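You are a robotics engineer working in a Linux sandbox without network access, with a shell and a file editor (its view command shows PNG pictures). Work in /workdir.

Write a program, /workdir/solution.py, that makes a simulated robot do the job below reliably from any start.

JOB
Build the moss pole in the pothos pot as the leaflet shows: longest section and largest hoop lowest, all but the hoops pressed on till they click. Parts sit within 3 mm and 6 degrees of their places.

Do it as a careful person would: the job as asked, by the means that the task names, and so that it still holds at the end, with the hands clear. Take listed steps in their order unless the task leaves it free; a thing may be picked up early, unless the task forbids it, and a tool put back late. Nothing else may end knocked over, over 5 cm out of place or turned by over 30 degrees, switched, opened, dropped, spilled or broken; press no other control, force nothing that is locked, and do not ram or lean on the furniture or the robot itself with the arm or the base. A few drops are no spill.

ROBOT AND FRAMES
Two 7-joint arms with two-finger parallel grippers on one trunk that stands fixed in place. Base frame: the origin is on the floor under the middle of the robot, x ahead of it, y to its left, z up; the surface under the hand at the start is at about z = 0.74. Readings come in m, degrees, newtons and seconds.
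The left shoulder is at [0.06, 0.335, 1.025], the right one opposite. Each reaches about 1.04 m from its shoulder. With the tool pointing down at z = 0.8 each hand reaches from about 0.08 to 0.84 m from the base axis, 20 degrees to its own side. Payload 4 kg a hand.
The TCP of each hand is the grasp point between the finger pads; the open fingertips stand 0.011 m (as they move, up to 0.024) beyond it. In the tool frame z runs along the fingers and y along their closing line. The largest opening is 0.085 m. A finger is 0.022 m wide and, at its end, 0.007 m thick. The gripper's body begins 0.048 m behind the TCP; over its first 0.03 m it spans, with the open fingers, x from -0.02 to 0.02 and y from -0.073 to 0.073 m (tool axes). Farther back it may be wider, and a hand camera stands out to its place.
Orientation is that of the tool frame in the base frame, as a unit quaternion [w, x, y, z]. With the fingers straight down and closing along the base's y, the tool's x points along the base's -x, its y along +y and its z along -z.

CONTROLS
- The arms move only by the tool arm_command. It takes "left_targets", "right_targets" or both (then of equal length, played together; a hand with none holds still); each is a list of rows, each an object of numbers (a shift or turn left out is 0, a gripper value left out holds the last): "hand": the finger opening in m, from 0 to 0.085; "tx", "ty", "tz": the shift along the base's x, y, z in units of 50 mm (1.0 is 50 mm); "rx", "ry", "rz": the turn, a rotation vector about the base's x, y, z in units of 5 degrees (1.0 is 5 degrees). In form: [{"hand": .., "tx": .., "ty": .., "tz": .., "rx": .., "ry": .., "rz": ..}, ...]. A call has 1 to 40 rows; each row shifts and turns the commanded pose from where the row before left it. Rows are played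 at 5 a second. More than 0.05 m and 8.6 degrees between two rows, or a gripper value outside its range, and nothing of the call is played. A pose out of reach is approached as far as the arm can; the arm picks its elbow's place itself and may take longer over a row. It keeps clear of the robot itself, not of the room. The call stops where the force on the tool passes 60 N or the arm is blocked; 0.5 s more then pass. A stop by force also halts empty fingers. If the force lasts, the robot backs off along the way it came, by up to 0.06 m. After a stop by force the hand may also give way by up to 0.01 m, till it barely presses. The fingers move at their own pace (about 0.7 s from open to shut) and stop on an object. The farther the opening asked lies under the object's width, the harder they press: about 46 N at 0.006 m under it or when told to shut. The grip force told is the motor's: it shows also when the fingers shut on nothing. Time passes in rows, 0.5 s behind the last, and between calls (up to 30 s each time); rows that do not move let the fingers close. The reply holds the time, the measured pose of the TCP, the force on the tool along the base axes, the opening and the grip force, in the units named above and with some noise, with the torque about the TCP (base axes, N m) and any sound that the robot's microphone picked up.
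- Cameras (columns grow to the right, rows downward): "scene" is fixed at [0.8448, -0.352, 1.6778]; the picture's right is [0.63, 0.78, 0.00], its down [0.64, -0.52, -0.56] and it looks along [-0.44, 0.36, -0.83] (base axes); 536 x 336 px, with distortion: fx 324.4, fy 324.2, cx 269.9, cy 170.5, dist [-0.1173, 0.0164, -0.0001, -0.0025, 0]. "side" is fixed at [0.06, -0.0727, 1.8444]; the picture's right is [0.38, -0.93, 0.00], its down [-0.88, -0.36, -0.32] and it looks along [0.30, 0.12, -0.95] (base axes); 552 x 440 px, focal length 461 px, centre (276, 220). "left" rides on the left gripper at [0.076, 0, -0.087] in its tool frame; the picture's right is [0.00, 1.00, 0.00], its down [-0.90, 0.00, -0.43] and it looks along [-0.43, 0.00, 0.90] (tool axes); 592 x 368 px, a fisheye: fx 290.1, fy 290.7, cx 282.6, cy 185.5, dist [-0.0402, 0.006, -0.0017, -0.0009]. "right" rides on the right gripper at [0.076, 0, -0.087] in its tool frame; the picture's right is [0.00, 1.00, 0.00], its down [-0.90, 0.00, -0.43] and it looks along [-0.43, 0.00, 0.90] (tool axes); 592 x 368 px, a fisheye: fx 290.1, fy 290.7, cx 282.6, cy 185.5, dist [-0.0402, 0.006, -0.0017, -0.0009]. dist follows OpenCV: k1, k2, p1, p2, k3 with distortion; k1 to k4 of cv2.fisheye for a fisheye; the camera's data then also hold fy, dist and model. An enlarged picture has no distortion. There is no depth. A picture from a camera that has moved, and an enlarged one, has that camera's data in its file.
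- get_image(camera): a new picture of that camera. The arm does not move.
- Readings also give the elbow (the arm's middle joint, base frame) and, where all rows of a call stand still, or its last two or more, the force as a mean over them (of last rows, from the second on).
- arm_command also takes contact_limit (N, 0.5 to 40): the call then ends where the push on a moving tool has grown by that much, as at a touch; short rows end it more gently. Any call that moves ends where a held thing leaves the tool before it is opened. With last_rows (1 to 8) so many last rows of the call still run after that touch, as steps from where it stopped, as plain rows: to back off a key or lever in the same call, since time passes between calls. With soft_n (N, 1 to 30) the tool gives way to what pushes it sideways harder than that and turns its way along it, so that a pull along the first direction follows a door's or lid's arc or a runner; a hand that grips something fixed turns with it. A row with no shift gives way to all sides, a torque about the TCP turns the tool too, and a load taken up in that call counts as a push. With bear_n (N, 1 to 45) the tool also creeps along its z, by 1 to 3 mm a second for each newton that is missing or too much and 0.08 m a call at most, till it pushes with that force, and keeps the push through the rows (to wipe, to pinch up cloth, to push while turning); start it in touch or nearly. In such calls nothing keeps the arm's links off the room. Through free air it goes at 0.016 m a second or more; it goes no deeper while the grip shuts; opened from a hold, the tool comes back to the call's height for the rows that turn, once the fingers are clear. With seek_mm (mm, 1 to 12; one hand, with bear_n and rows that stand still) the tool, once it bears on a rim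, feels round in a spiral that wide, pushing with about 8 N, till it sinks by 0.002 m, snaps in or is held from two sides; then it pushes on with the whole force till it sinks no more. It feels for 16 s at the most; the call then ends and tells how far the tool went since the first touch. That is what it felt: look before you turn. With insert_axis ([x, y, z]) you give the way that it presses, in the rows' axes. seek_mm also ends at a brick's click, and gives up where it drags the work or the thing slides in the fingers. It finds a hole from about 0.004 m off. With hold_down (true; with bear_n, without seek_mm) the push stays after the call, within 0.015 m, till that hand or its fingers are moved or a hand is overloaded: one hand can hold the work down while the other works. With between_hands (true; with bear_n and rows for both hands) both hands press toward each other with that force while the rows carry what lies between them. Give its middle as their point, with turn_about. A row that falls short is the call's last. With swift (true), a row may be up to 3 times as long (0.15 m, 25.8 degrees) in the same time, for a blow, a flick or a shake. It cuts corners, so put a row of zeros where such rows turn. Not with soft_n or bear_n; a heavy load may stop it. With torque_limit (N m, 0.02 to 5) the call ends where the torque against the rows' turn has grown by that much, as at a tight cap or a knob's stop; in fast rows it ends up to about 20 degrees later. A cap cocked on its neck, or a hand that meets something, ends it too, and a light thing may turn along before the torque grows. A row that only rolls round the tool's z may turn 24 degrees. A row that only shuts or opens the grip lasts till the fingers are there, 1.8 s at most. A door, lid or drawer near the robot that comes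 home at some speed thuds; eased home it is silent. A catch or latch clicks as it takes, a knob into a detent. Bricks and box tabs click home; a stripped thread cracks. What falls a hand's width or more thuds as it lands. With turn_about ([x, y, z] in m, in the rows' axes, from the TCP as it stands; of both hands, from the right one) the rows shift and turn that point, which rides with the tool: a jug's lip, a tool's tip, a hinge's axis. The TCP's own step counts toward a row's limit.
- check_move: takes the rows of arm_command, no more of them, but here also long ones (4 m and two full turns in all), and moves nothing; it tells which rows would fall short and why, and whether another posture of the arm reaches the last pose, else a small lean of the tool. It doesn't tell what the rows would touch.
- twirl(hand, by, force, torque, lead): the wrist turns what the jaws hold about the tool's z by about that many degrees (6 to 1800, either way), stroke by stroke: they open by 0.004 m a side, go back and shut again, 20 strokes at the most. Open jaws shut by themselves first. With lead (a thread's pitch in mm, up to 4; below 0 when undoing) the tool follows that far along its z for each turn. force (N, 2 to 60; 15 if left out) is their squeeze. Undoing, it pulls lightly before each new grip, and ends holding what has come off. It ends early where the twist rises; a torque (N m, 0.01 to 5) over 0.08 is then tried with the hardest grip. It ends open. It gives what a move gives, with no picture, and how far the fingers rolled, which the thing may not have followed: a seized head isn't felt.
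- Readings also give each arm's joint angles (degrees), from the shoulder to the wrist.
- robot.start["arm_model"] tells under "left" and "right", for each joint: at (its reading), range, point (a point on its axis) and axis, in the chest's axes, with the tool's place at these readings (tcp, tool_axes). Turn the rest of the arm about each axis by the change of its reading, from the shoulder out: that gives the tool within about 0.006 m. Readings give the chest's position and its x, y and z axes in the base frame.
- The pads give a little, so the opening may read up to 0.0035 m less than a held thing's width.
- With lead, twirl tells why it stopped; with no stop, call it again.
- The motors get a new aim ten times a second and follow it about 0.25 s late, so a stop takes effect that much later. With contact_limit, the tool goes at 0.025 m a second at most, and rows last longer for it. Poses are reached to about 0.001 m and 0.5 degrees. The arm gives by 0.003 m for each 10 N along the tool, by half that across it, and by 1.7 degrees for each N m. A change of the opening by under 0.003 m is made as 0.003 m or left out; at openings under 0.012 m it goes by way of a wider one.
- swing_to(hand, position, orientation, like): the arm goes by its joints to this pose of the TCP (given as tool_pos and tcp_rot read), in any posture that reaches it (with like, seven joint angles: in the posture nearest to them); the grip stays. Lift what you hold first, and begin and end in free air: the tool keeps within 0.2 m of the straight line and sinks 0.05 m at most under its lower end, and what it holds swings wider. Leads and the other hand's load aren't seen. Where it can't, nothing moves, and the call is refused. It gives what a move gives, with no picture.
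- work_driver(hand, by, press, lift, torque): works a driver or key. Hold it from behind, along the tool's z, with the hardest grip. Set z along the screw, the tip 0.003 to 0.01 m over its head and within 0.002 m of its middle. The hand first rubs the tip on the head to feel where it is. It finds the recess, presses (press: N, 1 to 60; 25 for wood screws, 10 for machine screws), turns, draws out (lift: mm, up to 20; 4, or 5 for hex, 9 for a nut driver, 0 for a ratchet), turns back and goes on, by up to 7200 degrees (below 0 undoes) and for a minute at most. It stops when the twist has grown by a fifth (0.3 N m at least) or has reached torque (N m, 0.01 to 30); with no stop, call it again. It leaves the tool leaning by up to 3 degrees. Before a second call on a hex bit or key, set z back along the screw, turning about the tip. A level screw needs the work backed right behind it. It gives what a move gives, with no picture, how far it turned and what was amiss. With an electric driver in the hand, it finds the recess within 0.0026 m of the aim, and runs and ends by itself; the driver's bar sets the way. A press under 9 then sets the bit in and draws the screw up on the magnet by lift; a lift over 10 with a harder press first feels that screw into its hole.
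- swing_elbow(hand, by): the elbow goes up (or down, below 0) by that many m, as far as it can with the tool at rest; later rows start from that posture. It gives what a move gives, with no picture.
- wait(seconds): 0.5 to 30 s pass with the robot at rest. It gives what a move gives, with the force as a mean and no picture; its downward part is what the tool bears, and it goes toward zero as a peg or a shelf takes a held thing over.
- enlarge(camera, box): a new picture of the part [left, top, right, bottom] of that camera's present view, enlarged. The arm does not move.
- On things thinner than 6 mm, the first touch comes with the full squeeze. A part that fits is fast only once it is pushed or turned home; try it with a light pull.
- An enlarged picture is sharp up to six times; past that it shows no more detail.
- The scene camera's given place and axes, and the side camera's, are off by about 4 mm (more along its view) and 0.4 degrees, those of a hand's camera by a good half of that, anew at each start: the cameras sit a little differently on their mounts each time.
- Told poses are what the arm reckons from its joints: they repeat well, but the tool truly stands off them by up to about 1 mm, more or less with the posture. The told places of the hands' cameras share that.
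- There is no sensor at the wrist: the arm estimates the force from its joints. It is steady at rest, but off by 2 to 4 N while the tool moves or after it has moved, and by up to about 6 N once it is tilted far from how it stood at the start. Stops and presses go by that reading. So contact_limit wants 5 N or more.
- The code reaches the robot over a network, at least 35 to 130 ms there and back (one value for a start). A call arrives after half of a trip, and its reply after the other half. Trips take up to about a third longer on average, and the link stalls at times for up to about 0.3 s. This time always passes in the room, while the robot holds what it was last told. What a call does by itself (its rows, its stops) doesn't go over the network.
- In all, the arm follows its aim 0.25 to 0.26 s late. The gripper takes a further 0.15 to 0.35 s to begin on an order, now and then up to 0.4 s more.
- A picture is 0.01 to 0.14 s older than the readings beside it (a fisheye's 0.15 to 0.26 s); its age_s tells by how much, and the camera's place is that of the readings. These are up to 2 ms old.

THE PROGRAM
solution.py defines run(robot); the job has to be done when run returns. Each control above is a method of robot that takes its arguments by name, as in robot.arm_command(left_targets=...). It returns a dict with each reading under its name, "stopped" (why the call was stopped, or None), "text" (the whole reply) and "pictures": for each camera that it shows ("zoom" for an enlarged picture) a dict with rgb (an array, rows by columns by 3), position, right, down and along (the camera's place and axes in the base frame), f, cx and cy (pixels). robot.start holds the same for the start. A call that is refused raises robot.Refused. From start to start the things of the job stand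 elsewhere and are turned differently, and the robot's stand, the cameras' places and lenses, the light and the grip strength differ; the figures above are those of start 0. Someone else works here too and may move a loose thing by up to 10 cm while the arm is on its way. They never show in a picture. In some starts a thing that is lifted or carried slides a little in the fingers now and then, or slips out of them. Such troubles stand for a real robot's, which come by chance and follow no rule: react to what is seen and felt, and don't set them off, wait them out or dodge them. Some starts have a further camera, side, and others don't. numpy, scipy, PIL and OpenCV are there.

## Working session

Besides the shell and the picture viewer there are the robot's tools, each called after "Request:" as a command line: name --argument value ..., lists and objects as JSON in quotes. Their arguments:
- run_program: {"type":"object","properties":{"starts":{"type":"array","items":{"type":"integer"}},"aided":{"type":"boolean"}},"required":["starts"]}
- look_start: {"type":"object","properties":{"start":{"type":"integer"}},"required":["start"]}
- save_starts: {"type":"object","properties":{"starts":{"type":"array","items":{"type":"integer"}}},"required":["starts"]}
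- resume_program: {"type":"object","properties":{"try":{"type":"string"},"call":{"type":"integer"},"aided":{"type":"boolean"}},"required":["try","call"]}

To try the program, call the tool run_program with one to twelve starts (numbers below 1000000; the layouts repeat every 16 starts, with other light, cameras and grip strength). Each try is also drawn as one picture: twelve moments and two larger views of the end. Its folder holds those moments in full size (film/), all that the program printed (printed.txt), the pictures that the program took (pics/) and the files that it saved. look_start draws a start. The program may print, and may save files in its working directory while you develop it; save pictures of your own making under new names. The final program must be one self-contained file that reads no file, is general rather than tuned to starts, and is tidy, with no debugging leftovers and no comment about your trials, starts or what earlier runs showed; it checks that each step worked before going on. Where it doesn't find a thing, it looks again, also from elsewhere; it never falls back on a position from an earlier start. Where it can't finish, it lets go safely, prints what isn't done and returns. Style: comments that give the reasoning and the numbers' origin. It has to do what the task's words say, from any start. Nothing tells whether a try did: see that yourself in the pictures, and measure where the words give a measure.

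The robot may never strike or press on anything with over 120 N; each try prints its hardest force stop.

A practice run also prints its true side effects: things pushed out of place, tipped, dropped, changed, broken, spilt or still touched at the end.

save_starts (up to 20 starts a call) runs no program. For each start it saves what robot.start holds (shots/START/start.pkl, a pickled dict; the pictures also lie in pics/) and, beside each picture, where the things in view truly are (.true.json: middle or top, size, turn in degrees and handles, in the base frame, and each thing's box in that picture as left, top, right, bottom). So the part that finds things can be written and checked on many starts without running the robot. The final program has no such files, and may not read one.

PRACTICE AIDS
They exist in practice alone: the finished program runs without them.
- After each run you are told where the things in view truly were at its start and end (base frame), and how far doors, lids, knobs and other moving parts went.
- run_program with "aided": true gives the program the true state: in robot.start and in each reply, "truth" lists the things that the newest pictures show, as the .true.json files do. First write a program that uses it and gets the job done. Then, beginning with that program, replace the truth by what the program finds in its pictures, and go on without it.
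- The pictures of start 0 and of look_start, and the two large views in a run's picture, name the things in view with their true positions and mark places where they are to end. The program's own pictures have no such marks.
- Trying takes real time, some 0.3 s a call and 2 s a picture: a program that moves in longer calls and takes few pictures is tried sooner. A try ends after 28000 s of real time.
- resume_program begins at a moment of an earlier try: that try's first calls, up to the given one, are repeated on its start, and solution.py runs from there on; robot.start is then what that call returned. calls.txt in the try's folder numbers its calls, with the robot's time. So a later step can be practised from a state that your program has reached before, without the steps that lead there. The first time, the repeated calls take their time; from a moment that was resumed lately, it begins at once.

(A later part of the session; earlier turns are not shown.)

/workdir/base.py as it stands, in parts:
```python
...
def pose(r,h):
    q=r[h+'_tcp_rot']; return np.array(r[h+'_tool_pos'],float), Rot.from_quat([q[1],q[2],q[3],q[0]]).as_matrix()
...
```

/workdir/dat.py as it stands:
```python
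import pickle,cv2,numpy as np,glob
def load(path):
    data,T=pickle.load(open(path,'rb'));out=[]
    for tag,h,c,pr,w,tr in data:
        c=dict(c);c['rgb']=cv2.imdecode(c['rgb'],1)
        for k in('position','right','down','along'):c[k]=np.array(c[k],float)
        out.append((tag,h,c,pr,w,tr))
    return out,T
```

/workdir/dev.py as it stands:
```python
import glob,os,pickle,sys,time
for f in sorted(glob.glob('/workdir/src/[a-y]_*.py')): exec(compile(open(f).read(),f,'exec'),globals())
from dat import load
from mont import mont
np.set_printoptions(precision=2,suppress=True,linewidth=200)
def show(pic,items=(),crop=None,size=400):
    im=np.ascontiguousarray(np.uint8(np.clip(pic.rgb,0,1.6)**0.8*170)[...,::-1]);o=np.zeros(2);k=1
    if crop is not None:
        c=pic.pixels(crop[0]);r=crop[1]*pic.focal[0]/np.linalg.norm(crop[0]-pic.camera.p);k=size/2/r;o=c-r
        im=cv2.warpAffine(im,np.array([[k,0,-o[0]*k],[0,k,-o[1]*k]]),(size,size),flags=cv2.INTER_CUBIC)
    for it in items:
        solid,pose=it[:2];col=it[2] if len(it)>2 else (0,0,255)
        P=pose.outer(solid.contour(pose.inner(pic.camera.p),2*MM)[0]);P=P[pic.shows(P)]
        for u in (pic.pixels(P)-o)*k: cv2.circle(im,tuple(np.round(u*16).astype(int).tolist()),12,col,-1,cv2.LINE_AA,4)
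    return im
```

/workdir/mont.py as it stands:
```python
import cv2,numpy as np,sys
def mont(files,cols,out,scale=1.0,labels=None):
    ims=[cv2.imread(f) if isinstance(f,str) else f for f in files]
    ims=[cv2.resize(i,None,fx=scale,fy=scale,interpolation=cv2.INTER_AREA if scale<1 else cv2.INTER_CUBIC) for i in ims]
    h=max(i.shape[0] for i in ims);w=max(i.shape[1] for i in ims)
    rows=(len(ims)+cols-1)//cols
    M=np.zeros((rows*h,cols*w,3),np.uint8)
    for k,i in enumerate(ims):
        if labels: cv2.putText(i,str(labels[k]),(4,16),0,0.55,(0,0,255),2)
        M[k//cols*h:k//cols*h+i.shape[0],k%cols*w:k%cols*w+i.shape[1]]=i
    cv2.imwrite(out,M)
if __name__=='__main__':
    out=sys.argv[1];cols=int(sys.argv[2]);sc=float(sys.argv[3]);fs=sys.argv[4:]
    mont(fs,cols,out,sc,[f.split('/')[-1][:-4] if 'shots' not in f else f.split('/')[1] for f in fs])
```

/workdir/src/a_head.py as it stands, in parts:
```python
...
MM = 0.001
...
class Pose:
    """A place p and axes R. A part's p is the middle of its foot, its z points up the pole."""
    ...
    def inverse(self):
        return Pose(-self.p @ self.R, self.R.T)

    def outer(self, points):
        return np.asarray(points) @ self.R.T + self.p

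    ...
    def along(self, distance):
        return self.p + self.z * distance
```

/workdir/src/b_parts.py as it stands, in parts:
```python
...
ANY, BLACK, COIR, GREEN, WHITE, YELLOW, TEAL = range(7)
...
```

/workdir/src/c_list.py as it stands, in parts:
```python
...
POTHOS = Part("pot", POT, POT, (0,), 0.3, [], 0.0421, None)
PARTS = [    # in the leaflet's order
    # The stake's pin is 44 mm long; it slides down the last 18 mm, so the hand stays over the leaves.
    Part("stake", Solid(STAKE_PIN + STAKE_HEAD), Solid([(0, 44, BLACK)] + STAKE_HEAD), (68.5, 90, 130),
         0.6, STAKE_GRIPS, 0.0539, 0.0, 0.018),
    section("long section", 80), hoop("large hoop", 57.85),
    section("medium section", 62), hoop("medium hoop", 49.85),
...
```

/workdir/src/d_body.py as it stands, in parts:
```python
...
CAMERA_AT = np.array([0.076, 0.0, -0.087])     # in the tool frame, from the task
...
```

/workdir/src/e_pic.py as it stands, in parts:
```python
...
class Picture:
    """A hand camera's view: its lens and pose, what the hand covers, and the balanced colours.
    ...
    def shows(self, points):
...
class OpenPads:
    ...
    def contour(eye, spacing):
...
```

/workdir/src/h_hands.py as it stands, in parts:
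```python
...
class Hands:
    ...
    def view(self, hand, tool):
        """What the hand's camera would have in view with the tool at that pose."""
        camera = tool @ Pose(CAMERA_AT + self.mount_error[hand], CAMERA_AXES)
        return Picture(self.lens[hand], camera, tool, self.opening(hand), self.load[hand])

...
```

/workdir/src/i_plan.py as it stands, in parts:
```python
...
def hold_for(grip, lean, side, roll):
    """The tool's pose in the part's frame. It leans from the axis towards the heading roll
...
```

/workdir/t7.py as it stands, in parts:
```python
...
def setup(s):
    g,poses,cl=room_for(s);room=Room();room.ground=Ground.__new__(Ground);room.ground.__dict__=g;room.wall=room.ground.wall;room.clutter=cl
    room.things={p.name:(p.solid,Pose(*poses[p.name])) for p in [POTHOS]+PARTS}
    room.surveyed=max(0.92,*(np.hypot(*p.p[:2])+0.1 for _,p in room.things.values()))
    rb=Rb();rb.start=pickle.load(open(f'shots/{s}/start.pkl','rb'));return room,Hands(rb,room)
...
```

```bash
cd /workdir; cut -c1-210 runs/016_start0/log.txt
```

```text
   0.0 #0 > survey 
 106.1 #90 < survey ({'stake': [563.6, 451.1, 742.8], 'long section': [419.8, 345.7, 771.4], 'large hoop': [481.7, -206.4, 747.5], 'medium section': [408.7, 401.5, 770.4], 'medium hoop': [474.8, -344.5, 747.0],
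 106.1 #90 > inspect pot
 134.5 #101   find F0 n 3 sup 0.52/0.30 d ([-1.1, -1.0, -0.0], np.float64(0.2))
 134.5 #101 < inspect [353.0, 12.1, 740.0] tilt 0.2
 134.5 #101 > inspect stake
 158.7 #114   find F1 n 3 sup 0.77/0.60 d ([-0.9, 0.8, 1.1], np.float64(0.1))
 158.7 #114 < inspect [562.7, 451.9, 743.9] tilt 58.3
 158.7 #114 < choose_pick left m-0.1 w18 slack14 th40v tilt27 exit0
 168.5 #119   last F2 sup 0.75 [0.1, -0.1, 0.2]
 178.4 #128   find F3 n 1 sup 0.82/0.48 d ([-0.2, -0.8, 0.2], np.float64(0.7))
 178.4 #128 < take 0.0179
 178.4 #128 > set_on stake
 187.7 #133   find F4 n 1 sup 0.78/0.48 d ([1.6, -1.6, -0.7], np.float64(0.0))
 196.5 #142   find F5 n 2 sup 0.38/0.30 d ([-0.4, -0.0, -0.2], np.float64(0.4))
 196.5 #142 < measure_seat [352.5, 11.9, 781.9] tilt 0.0
 198.9 #145   find F6 n 1 sup 0.77/0.48 d ([-0.0, 0.4, 0.3], np.float64(0.3))
 203.6 #151   find F7 n 1 sup 0.74/0.48 d ([0.2, 0.0, 0.1], np.float64(0.0))
 210.3 #156 > let_go ('[352.5, 12.3, 798.0] tilt 0.2', [0.7, -1.2, 0.0])
 220.2 #167   find F8 n 3 sup 0.67/0.60 d ([-0.3, 0.0, 1.0], np.float64(0.2))
 220.2 #167 < set_on (True, '[352.2, 11.9, 782.9] tilt 0.2')
 220.2 #167 > press stake
 240.3 #179   ! arm_command stopped in row 5 (right hand): the force on the tool changed by as much as was asked; the commanded pose now lies on the row's line, as far along as the tool got None [('right', [0.4
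 245.6 #186   ! arm_command None snap [('right', [-4.2, -4.1, 24.7], 0.0)]
 255.6 #197   find F9 n 3 sup 0.61/0.60 d ([0.9, 1.4, -0.9], np.float64(0.5))
 255.6 #197 < press (None, '[353.1, 13.3, 782.0] tilt 0.4')
 255.6 #197 > inspect long section
 278.8 #209   find F10 n 3 sup 0.58/0.55 d ([-1.4, 0.8, 0.5], np.float64(0.8))
 278.8 #209 < inspect [418.4, 346.5, 771.9] tilt 90.4
 278.8 #209 < choose_pick left m0.2 w18 slack14 th70v tilt20 exit0
 286.1 #214   last F11 sup 0.70 [0.0, -0.6, -0.1]
 296.1 #223   find F12 n 1 sup 0.63/0.44 d ([0.6, -1.7, 0.4], np.float64(0.2))
 296.1 #223 < take 0.0175
 296.1 #223 > set_on long section
 309.0 #228   find F13 n 1 sup 0.54/0.44 d ([-0.8, 0.7, 0.9], np.float64(0.2))
 326.5 #241   find F14 n 3 sup 0.54/0.60 d ([-0.0, -1.2, -0.5], np.float64(0.2))
 326.5 #241 < measure_seat [353.0, 12.1, 835.3] tilt 0.0
 331.5 #245   find F15 n 1 sup 0.59/0.44 d ([-0.1, 0.2, -0.1], np.float64(0.1))
 336.0 #251   find F16 n 1 sup 0.55/0.44 d ([0.0, 0.4, -0.7], np.float64(0.5))
 340.2 #257   find F17 n 1 sup 0.53/0.44 d ([-0.1, -0.4, 0.1], np.float64(0.2))
 346.3 #262   ! arm_command stopped in row 10 (left hand): the force on the tool changed by as much as was asked; the commanded pose now lies on the row's line, as far along as the tool got None [('left', [3.2,
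 346.3 #262 > let_go ('[352.3, 12.4, 836.8] tilt 0.2', [3.2, -0.5, 2.6])
 359.1 #275   find F18 n 3 sup 0.56/0.55 d ([-0.6, 0.5, 1.6], np.float64(0.4))
 359.1 #275 < set_on (True, '[352.4, 12.6, 836.9] tilt 0.4')
 359.1 #275 > press long section
 374.0 #285   ! arm_command stopped in row 5 (right hand): the force on the tool changed by as much as was asked; the commanded pose now lies on the row's line, as far along as the tool got None [('right', [1.3
 378.5 #291   ! arm_command None snap [('right', [-0.8, -3.8, 20.1], 0.0)]
 392.3 #304   find F19 n 3 sup 0.55/0.55 d ([0.9, -0.1, -0.2], np.float64(0.5))
 392.3 #304 < press (None, '[353.3, 12.5, 836.7] tilt 0.4')
 392.3 #304 > inspect large hoop
 431.1 #320   find F20 n 3 sup 0.71/0.70 d ([-1.7, -1.3, 1.3], np.float64(0.2))
 431.1 #320 < inspect [480.0, -207.7, 748.8] tilt 0.2
 431.1 #320 < choose_pick right m-0.2 w36 slack14 th12v tilt12 exit0
 441.7 #326   last F21 sup 0.81 [-0.6, 0.6, -0.6]
 452.3 #335   find F22 n 1 sup 0.78/0.56 d ([-0.4, 1.0, 0.0], np.float64(0.0))
 452.3 #335 < take 0.0359
 452.3 #335 > set_on large hoop
 462.9 #339   find F23 n 1 sup 0.78/0.56 d ([-1.5, 0.3, 0.0], np.float64(0.4))
 476.1 #352   find F24 n 3 sup 0.51/0.55 d ([-0.9, 0.1, -0.5], np.float64(0.2))
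 476.1 #352 < measure_seat [352.0, 13.1, 916.2] tilt 0.0
 481.3 #356   find F25 n 1 sup 0.72/0.56 d ([0.0, -0.1, 0.2], np.float64(0.1))
 486.0 #362   find F26 n 1 sup 0.73/0.56 d ([0.7, 0.1, -0.0], np.float64(0.1))
 491.0 #368   find F27 n 1 sup 0.74/0.56 d ([-0.5, -0.4, -0.2], np.float64(0.0))
 494.5 #373   find F28 n 1 sup 0.73/0.56 d ([-0.1, 0.5, 0.3], np.float64(0.1))
 501.2 #378 > let_go ('[351.7, 12.4, 915.6] tilt 0.2', [0.7, -1.6, 2.4])
 514.7 #391   find F29 n 3 sup 0.75/0.70 d ([0.1, -0.5, -0.5], np.float64(0.4))
 514.7 #391 < set_on (True, '[352.2, 12.6, 915.8] tilt 0.4')
 514.7 #391 > inspect medium section
 536.6 #402   find F30 n 3 sup 0.59/0.55 d ([-0.9, 0.3, 0.9], np.float64(0.1))
 536.6 #402 < inspect [407.7, 401.8, 771.3] tilt 90.7
 536.6 #402 < choose_pick left m0.3 w18 slack14 th60v tilt31 exit0
 549.1 #408   last F31 sup 0.65 [-0.1, 0.1, 0.2]
 558.8 #417   find F32 n 1 sup 0.69/0.44 d ([0.4, 0.6, 0.0], np.float64(0.5))
 558.8 #417 < take 0.0175
 558.8 #417 > set_on medium section
 571.3 #421   find F33 n 1 sup 0.62/0.44 d ([-0.8, -0.6, 0.3], np.float64(0.2))
 584.3 #433   find F34 n 3 sup 0.65/0.70 d ([0.5, -0.9, 0.0], np.float64(0.2))
 584.3 #433 < measure_seat [352.6, 11.7, 929.8] tilt 0.0
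 589.8 #437   find F35 n 1 sup 0.61/0.44 d ([0.1, -0.1, 0.0], np.float64(0.0))
 594.2 #443   find F36 n 1 sup 0.62/0.44 d ([-0.2, -0.1, -0.4], np.float64(0.1))
 600.4 #448   ! arm_command stopped in row 10 (left hand): the force on the tool changed by as much as was asked; the commanded pose now lies on the row's line, as far along as the tool got None [('left', [2.3,
 600.4 #448 > let_go ('[352.5, 12.1, 931.7] tilt 0.3', [2.3, 1.3, 1.6])
 616.6 #462   find F37 n 3 sup 0.64/0.55 d ([0.2, 0.4, 1.7], np.float64(0.3))
 616.6 #462 < set_on (True, '[352.8, 12.0, 931.4] tilt 0.3')
 616.6 #462 > press medium section
 630.9 #471   ! arm_command stopped in row 5 (right hand): the force on the tool changed by as much as was asked; the commanded pose now lies on the row's line, as far along as the tool got None [('right', [-2.
 633.9 #475   ! arm_command None snap [('right', [-2.3, -1.8, 13.5], 0.0)]
 647.2 #488   find F38 n 3 sup 0.53/0.55 d ([-0.2, 1.4, -0.8], np.float64(0.4))
 647.2 #488 < press (None, '[352.6, 13.4, 930.6] tilt 0.3')
 647.2 #488 > inspect medium hoop
 685.0 #504   find F39 n 3 sup 0.72/0.70 d ([-1.6, -1.4, 1.6], np.float64(0.4))
 685.0 #504 < inspect [473.2, -345.8, 748.6] tilt 0.2
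 685.0 #504 < choose_pick right m-0.2 w36 slack14 th12v tilt12 exit0
 697.3 #510   last F40 sup 0.77 [-1.6, -0.2, -0.4]
 707.9 #519   find F41 n 1 sup 0.79/0.56 d ([-0.1, 1.0, 0.3], np.float64(0.1))
 707.9 #519 < take 0.0359
 707.9 #519 > set_on medium hoop
 722.1 #524   find F42 n 1 sup 0.78/0.56 d ([0.9, 0.0, -0.5], np.float64(0.1))
 734.9 #537   find F43 n 3 sup 0.58/0.55 d ([-0.3, 0.8, -0.1], np.float64(0.4))
 734.9 #537 < measure_seat [352.1, 14.2, 992.5] tilt 0.0
 739.4 #541   find F44 n 1 sup 0.77/0.56 d ([-0.3, 0.1, 0.2], np.float64(0.1))
 743.9 #547   find F45 n 1 sup 0.75/0.56 d ([0.2, 0.3, 0.0], np.float64(0.0))
 750.6 #552 > let_go ('[352.3, 14.3, 991.9] tilt 0.2', [-0.4, -1.1, 3.1])
 764.8 #566   find F46 n 3 sup 0.81/0.70 d ([0.0, -0.0, -0.5], np.float64(0.3))
 764.8 #566 < set_on (True, '[352.1, 14.1, 992.0] tilt 0.3')
 764.8 #566 > inspect short section
 792.1 #579   find F47 n 3 sup 0.60/0.55 d ([-0.7, -0.1, 1.7], np.float64(0.6))
 792.1 #579 < inspect [330.4, 249.8, 771.4] tilt 90.3
 792.1 #579 < choose_pick left m0.2 w18 slack14 th80^ tilt10 exit0
 797.6 #584   last F48 sup 0.48 [0.1, 1.2, -0.1]
 807.6 #593   find F49 n 1 sup 0.37/0.44 d ([4.8, -1.9, 7.1], np.float64(10.2))
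 807.6 #593 < take 0.0175
 807.6 #593 > set_on short section
 818.4 #598   find F50 n 1 sup 0.39/0.44 d ([-4.6, 0.7, -5.5], np.float64(9.8))
 830.2 #610   find F51 n 3 sup 0.80/0.70 d ([0.7, -2.2, 0.9], np.float64(0.2))
 830.2 #610 < measure_seat [352.8, 12.0, 1006.9] tilt 0.0
 835.0 #614   find F52 n 1 sup 0.44/0.44 d ([6.1, 0.8, 0.6], np.float64(7.4))
 839.6 #620   find F53 n 1 sup 0.39/0.44 d ([-6.2, 1.0, -0.8], np.float64(7.4))
 844.0 #626   find F54 n 1 sup 0.37/0.44 d ([5.9, -0.4, 1.5], np.float64(7.5))
 846.4 #629   find F55 n 1 sup 0.42/0.44 d ([-5.4, 0.4, -0.8], np.float64(7.3))
 852.3 #634 > let_go ('[352.9, 11.4, 1008.7] tilt 0.1', [3.5, -0.6, 8.1])
 855.6 #637 SETBACK swing refused: it found no way there; nothing moved
 855.6 #637 > press short section
 868.5 #646   ! arm_command stopped in row 5 (left hand): the force on the tool changed by as much as was asked; the commanded pose now lies on the row's line, as far along as the tool got snap [('left', [0.1, 
 881.7 #659   find F56 n 3 sup 0.56/0.55 d ([-0.2, -0.8, -0.3], np.float64(0.4))
 881.7 #659 < press (None, '[352.6, 11.1, 1006.6] tilt 0.4')
 881.7 #659 > inspect small hoop
 906.6 #671   find F57 n 3 sup 0.77/0.70 d ([-2.5, -0.1, 1.2], np.float64(1.4))
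 906.6 #671 < inspect [319.2, -161.3, 748.4] tilt 0.5
 906.6 #671 < choose_pick left m-0.0 w36 slack14 th0v tilt1 exit0
 926.5 #679   last F58 sup 0.79 [0.2, -3.2, -0.5]
 936.1 #686   find F59 n 1 sup 0.79/0.56 d ([-0.2, -1.0, -0.2], np.float64(0.1))
 936.1 #686 < take 0.0359
 936.1 #686 > set_on small hoop
 950.1 #691   find F60 n 1 sup 0.77/0.56 d ([-1.7, -0.3, -0.1], np.float64(0.1))
 963.2 #703   find F61 n 3 sup 0.61/0.55 d ([-0.2, 1.0, 0.2], np.float64(0.1))
 963.2 #703 < measure_seat [352.1, 12.3, 1050.8] tilt 0.0
 967.9 #707   find F62 n 1 sup 0.76/0.56 d ([0.2, -0.0, 0.1], np.float64(0.1))
 972.3 #713   find F63 n 1 sup 0.74/0.56 d ([0.1, 0.2, -0.1], np.float64(0.1))
 979.3 #718 > let_go ('[352.6, 12.8, 1050.8] tilt 0.2', [-0.3, 0.7, 1.8])
 992.4 #731   find F64 n 3 sup 0.80/0.70 d ([0.5, 0.5, -0.4], np.float64(0.8))
 992.4 #731 < set_on (True, '[352.6, 12.8, 1050.4] tilt 0.8')
 992.4 #731 > inspect cup
1017.8 #743   find F65 n 3 sup 0.70/0.70 d ([-1.9, -0.5, 0.3], np.float64(0.5))
1017.8 #743 < inspect [346.1, -338.1, 748.4] tilt 0.6
1017.8 #743 < choose_pick right m0.5 w48 slack14 th15v tilt15 exit0
1029.9 #749   last F66 sup 0.67 [-0.4, -0.8, -0.1]
1040.3 #758   find F67 n 1 sup 0.51/0.56 d ([-0.2, 0.9, -0.1], np.float64(0.1))
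1040.3 #758 < take 0.0488
1040.3 #758 > set_on cup
1049.6 #762   find F68 n 1 sup 0.61/0.56 d ([-0.1, 1.2, -0.2], np.float64(0.2))
1059.5 #773   find F69 n 3 sup 0.78/0.70 d ([-0.4, 1.5, 0.3], np.float64(0.4))
1059.5 #773 < measure_seat [352.1, 14.2, 1064.6] tilt 0.0
1064.2 #777   find F70 n 1 sup 0.59/0.56 d ([0.3, 0.1, 0.5], np.float64(0.1))
1068.7 #783   find F71 n 1 sup 0.62/0.56 d ([0.1, -0.3, -0.1], np.float64(0.1))
1074.5 #788 > let_go ('[352.1, 14.1, 1065.8] tilt 0.2', [-2.0, -1.9, 5.0])
1087.8 #801   find F72 n 3 sup 0.80/0.70 d ([-0.5, -0.3, 1.5], np.float64(0.4))
1087.8 #801 < set_on (True, '[351.6, 14.0, 1066.2] tilt 0.4')
1087.8 #801 > press cup
1099.4 #810   ! arm_command stopped in row 5 (right hand): the force on the tool changed by as much as was asked; the commanded pose now lies on the row's line, as far along as the tool got None [('right', [0.8
1107.6 #820   ! arm_command None snap [('right', [-0.8, 3.1, 29.5], 0.03)]
1122.9 #834   find F73 n 3 sup 0.81/0.70 d ([0.1, 0.2, -1.3], np.float64(0.1))
1122.9 #834 < press (None, '[351.7, 14.1, 1064.9] tilt 0.4')
1122.9 #834 > inspect lid
1135.8 #845   find F74 n 3 sup 0.73/0.70 d ([1.4, -0.3, -2.3], np.float64(35.1))
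1135.8 #845 < inspect [237.8, -269.4, 745.9] tilt 14.4
1135.8 #845 < choose_pick left m0.1 w56 slack14 th12v tilt4 exit0
1147.3 #848 SETBACK no clear way for the left arm
1147.3 #848 > inspect lid
1167.8 #859   find F75 n 3 sup 0.75/0.70 d ([-0.0, -0.0, 0.3], np.float64(0.1))
1167.8 #859 < inspect [237.8, -269.5, 746.2] tilt 14.4
1167.8 #859 < choose_pick left m0.1 w56 slack14 th12v tilt3 exit0
1176.7 #862 SETBACK no clear way for the left arm
1176.7 #862 > inspect lid
1196.6 #873   find F76 n 3 sup 0.79/0.70 d ([0.4, 0.0, 0.3], np.float64(0.1))
1196.6 #873 < inspect [238.2, -269.5, 746.5] tilt 14.5
1196.6 #873 < choose_pick left m0.1 w56 slack14 th12v tilt3 exit0
1205.5 #876 SETBACK no clear way for the left arm
1205.5 #876 > inspect lid
1225.4 #887   find F77 n 3 sup 0.79/0.70 d ([0.1, -0.2, 0.4], np.float64(0.2))
1225.4 #887 < inspect [238.2, -269.6, 746.9] tilt 14.7
1225.4 #887 < choose_pick left m0.1 w56 slack14 th12v tilt3 exit0
1234.2 #890 SETBACK no clear way for the left arm
1234.2 #890 > inspect lid
1254.5 #901   find F78 n 3 sup 0.79/0.70 d ([-0.1, 0.1, -0.3], np.float64(0.1))
1254.5 #901 < inspect [238.1, -269.6, 746.7] tilt 14.6
1254.5 #901 < choose_pick left m0.1 w56 slack14 th12v tilt3 exit0
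1263.3 #904 SETBACK no clear way for the left arm
1263.3 #904 > inspect lid
1283.6 #915   find F79 n 3 sup 0.80/0.70 d ([-0.1, 0.1, -0.1], np.float64(0.0))
1283.6 #915 < inspect [238.0, -269.5, 746.5] tilt 14.6
1283.6 #915 < choose_pick left m0.1 w56 slack14 th12v tilt3 exit0
1292.5 #918 SETBACK no clear way for the left arm
1292.5 #918 > inspect lid
1312.5 #929   find F80 n 3 sup 0.78/0.70 d ([0.2, 0.0, 0.3], np.float64(0.1))
1312.5 #929 < inspect [238.2, -269.5, 746.8] tilt 14.7
1312.5 #929 < choose_pick left m0.1 w56 slack14 th12v tilt3 exit0
1321.6 #932 SETBACK no clear way for the left arm
1321.6 #932 > inspect lid
1343.6 #943   find F81 n 3 sup 0.78/0.70 d ([-0.2, -0.0, -0.7], np.float64(0.2))
1343.6 #943 < inspect [238.0, -269.5, 746.1] tilt 14.5
1343.6 #943 < choose_pick left m0.1 w56 slack14 th12v tilt4 exit0
1374.0 #954   last F82 sup 0.74 [0.4, -2.2, 0.3]
1384.2 #963   find F83 n 1 sup 0.46/0.56 d ([0.1, 0.1, 0.9], np.float64(0.3))
1384.2 #963 < take 0.055
1384.2 #963 > set_on lid
1394.9 #969   find F84 n 1 sup 0.61/0.56 d ([-0.3, -0.6, 0.5], np.float64(0.4))
1405.1 #980   find F85 n 3 sup 0.85/0.70 d ([0.9, -1.6, 0.3], np.float64(0.5))
1405.1 #980 < measure_seat [352.5, 12.6, 1107.2] tilt 0.0
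1408.9 #984   find F86 n 1 sup 0.61/0.56 d ([0.1, 0.1, -0.6], np.float64(0.2))
1413.3 #990   find F87 n 1 sup 0.63/0.56 d ([-0.0, -0.1, 0.3], np.float64(0.1))
1418.5 #995 > let_go ('[352.3, 12.4, 1108.7] tilt 0.3', [1.0, 1.7, 3.6])
1429.0 #1006   find F88 n 3 sup 0.70/0.70 d ([-0.2, -0.3, 1.6], np.float64(0.5))
1429.0 #1006 < set_on (True, '[352.3, 12.3, 1108.8] tilt 0.5')
1429.0 #1006 > press lid
1438.0 #1014   ! arm_command stopped in row 5 (left hand): the force on the tool changed by as much as was asked; the commanded pose now lies on the row's line, as far along as the tool got None [('left', [-0.1
1442.6 #1020   ! arm_command None snap [('left', [-0.5, 0.3, 16.8], 0.0)]
1453.0 #1032   find F89 n 3 sup 0.76/0.70 d ([0.1, 0.2, -0.8], np.float64(0.7))
1453.0 #1032 < press (None, '[352.3, 12.5, 1108.0] tilt 0.7')
```

View /workdir/runs/016_start0/film.png

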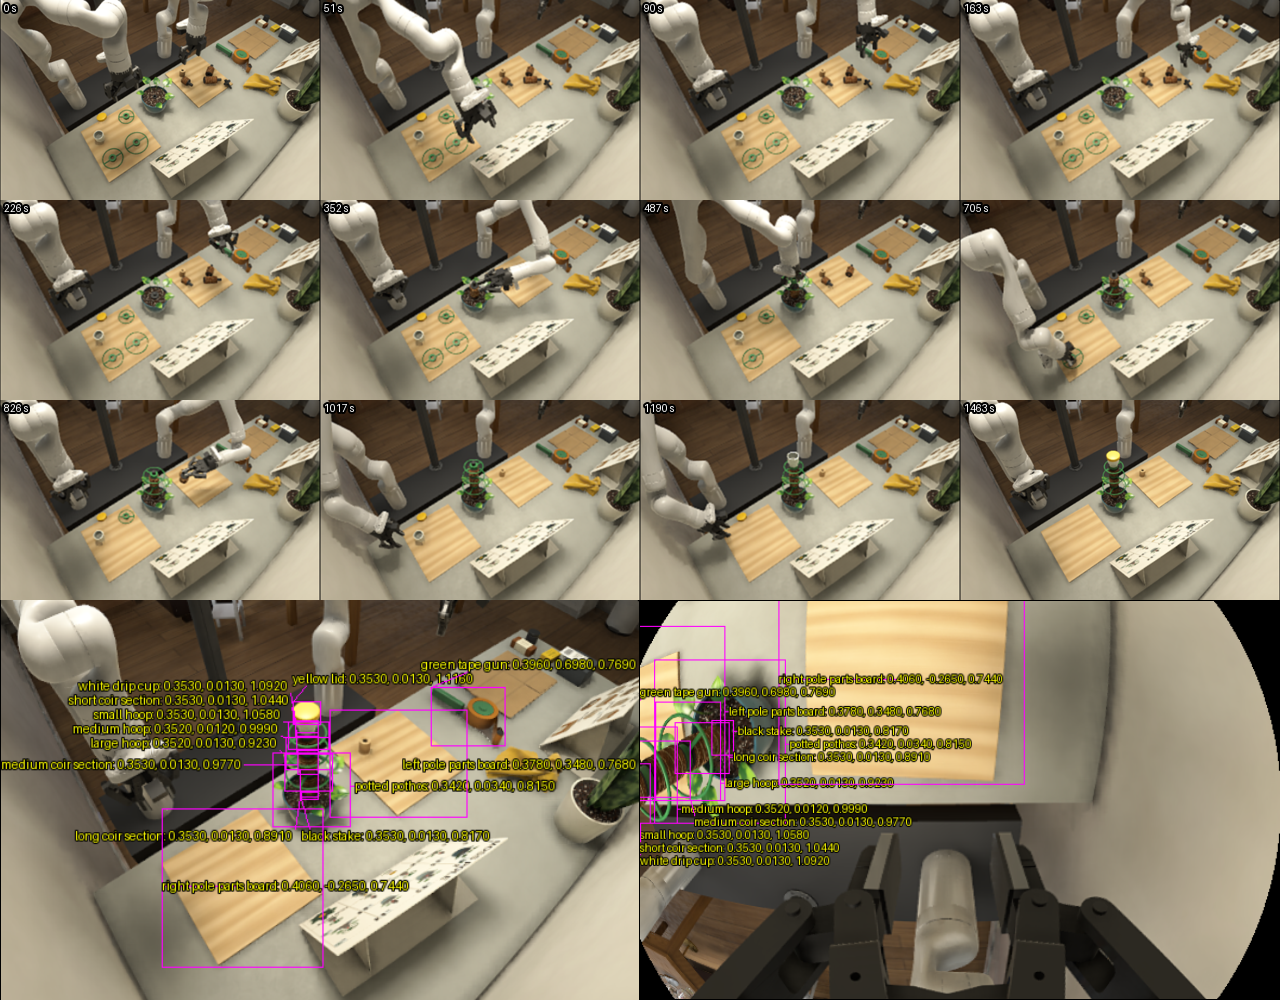

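```bash
cd /workdir; cat > fv.py <<'E'
from dev import *
BY={p.name:p for p in [POTHOS]+PARTS}
def fits(run):
    out=[]
    for tag,sid,g,r,P in pickle.load(open(glob.glob(f'runs/{run}/fits.pkl')[0],'rb')):
        out.append((tag,sid,Pose(*g),r and Pose(*r),P))
    return out
def pix(P):
    V=[]
    for c,cam,tool,op,ld,grey in P:
        c=dict(c);c['rgb']=cv2.imdecode(c['rgb'],1)
        V.append(Picture(c,Pose(*cam),Pose(*tool),op,ld and(BY[ld[0]].solid,Pose(*ld[1:])),np.float32(c['rgb']/grey)))
    return V
if __name__=='__main__':
    ims=[]
    for a in sys.argv[1:]:
        run,ids=a.split(':');F=fits(run)
        for i in map(int,ids.split(',')):
            tag,sid,g,r,P=F[i];so=getattr(BY[sid[0]],sid[1]);p=r or g
            for v in pix(P):ims.append(show(v,[(so,p,(0,0,255) if r else(255,0,0))],(p.along(so.height/2),max(so.radius,so.height/2)*1.35),400))
    mont(ims,min(4,len(ims)),'v/a.png')
E
python3 fv.py 016_start0:52,53,12,3
```

```text
(no output)
```

View /workdir/v/a.png

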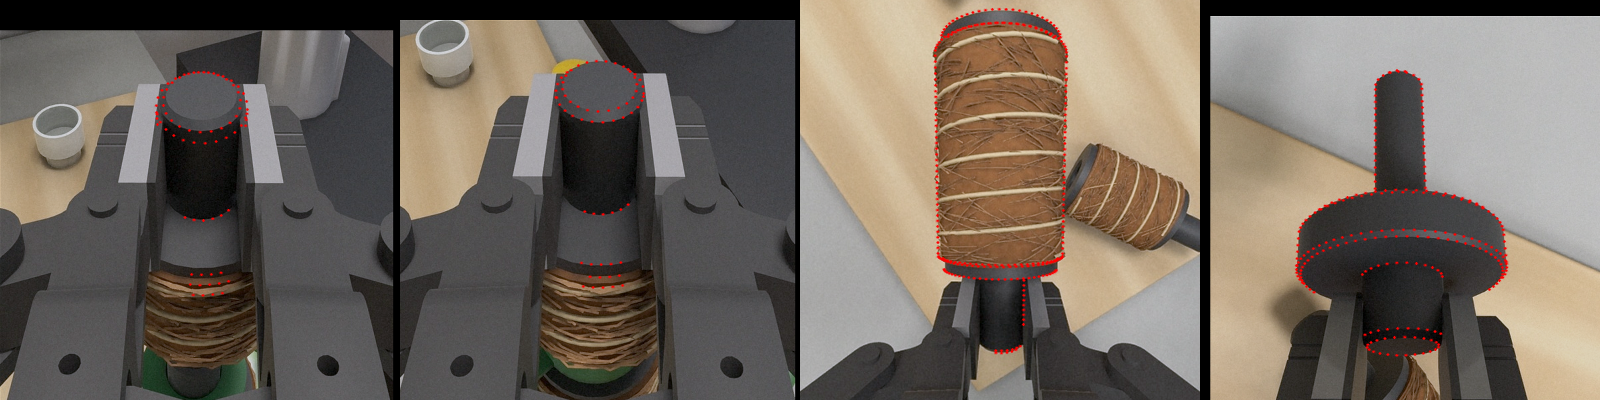

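```bash
cd /workdir; sed -n '634,640p' runs/016_start0/calls.txt | cut -c1-330; cat > t11.py <<'E'
from t7 import *
room,H=setup(0);I=Pose(np.zeros(3),np.eye(3))
for part in [PARTS[i] for i in (0,1,5,2,7,8)]:
    for g in part.grips[:2]:
        o=''
        for side in(1,-1):
            o+=' ^' if side>0 else '  v'
            for lean in g.leans:
                hold=hold_for(g,lean,side,0);pose=hold.inverse();v=H.view('left',I);v.opening=g.width
                P,al,ac,b,a=part.solid.contour(hold.outer(CAMERA_AT),3*MM);m=((a==ANY)|(b==ANY));o+=' %d'%(100*v.shows(pose.outer(P[m])).mean())
        print(part.name,g.width,o)
E
python3 t11.py
```

```text
634 852.3 s arm_command
635 853.9 s arm_command
636 855.6 s arm_command
637 857.0 s swing_to
638 858.3 s arm_command
639 860.7 s swing_to
640 863.5 s swing_to
stake 0.018  ^ 57 47 52 39 23 21 22 26 20  v 54 67 72 73 83 89 90 93 100
stake 0.045  ^ 78 86 86 84 86 86 86 78 80 72 67  v 78 80 84 83 85 85 85 84 82 81 88
long section 0.018  ^ 57 48 38 30 14 8 5 5 7  v 57 73 72 75 78 84 86 81 83
long section 0.045  ^ 74 92 92 93 93 92 83 61 52 45 36  v 74 72 77 81 85 83 85 85 89 89 100
short section 0.018  ^ 50 38 38 30 17 9 6 7 8  v 50 67 68 72 75 78 80 82 90
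short section 0.045  ^ 69 91 92 93 92 91 91 78 75 62 60  v 69 67 75 79 80 76 84 86 87 86 100
large hoop 0.036  ^ 73 72 66  v 72 75 77
large hoop 0.036  ^ 73 76 66  v 72 77 79
cup 0.0485  ^ 90 88 80 80 87 90 93 82 77 64 55  v 90 72 76 78 81 79 77 85 85 100 100
lid 0.056  ^ 87 88 88 86  v 88 88 88 84
```

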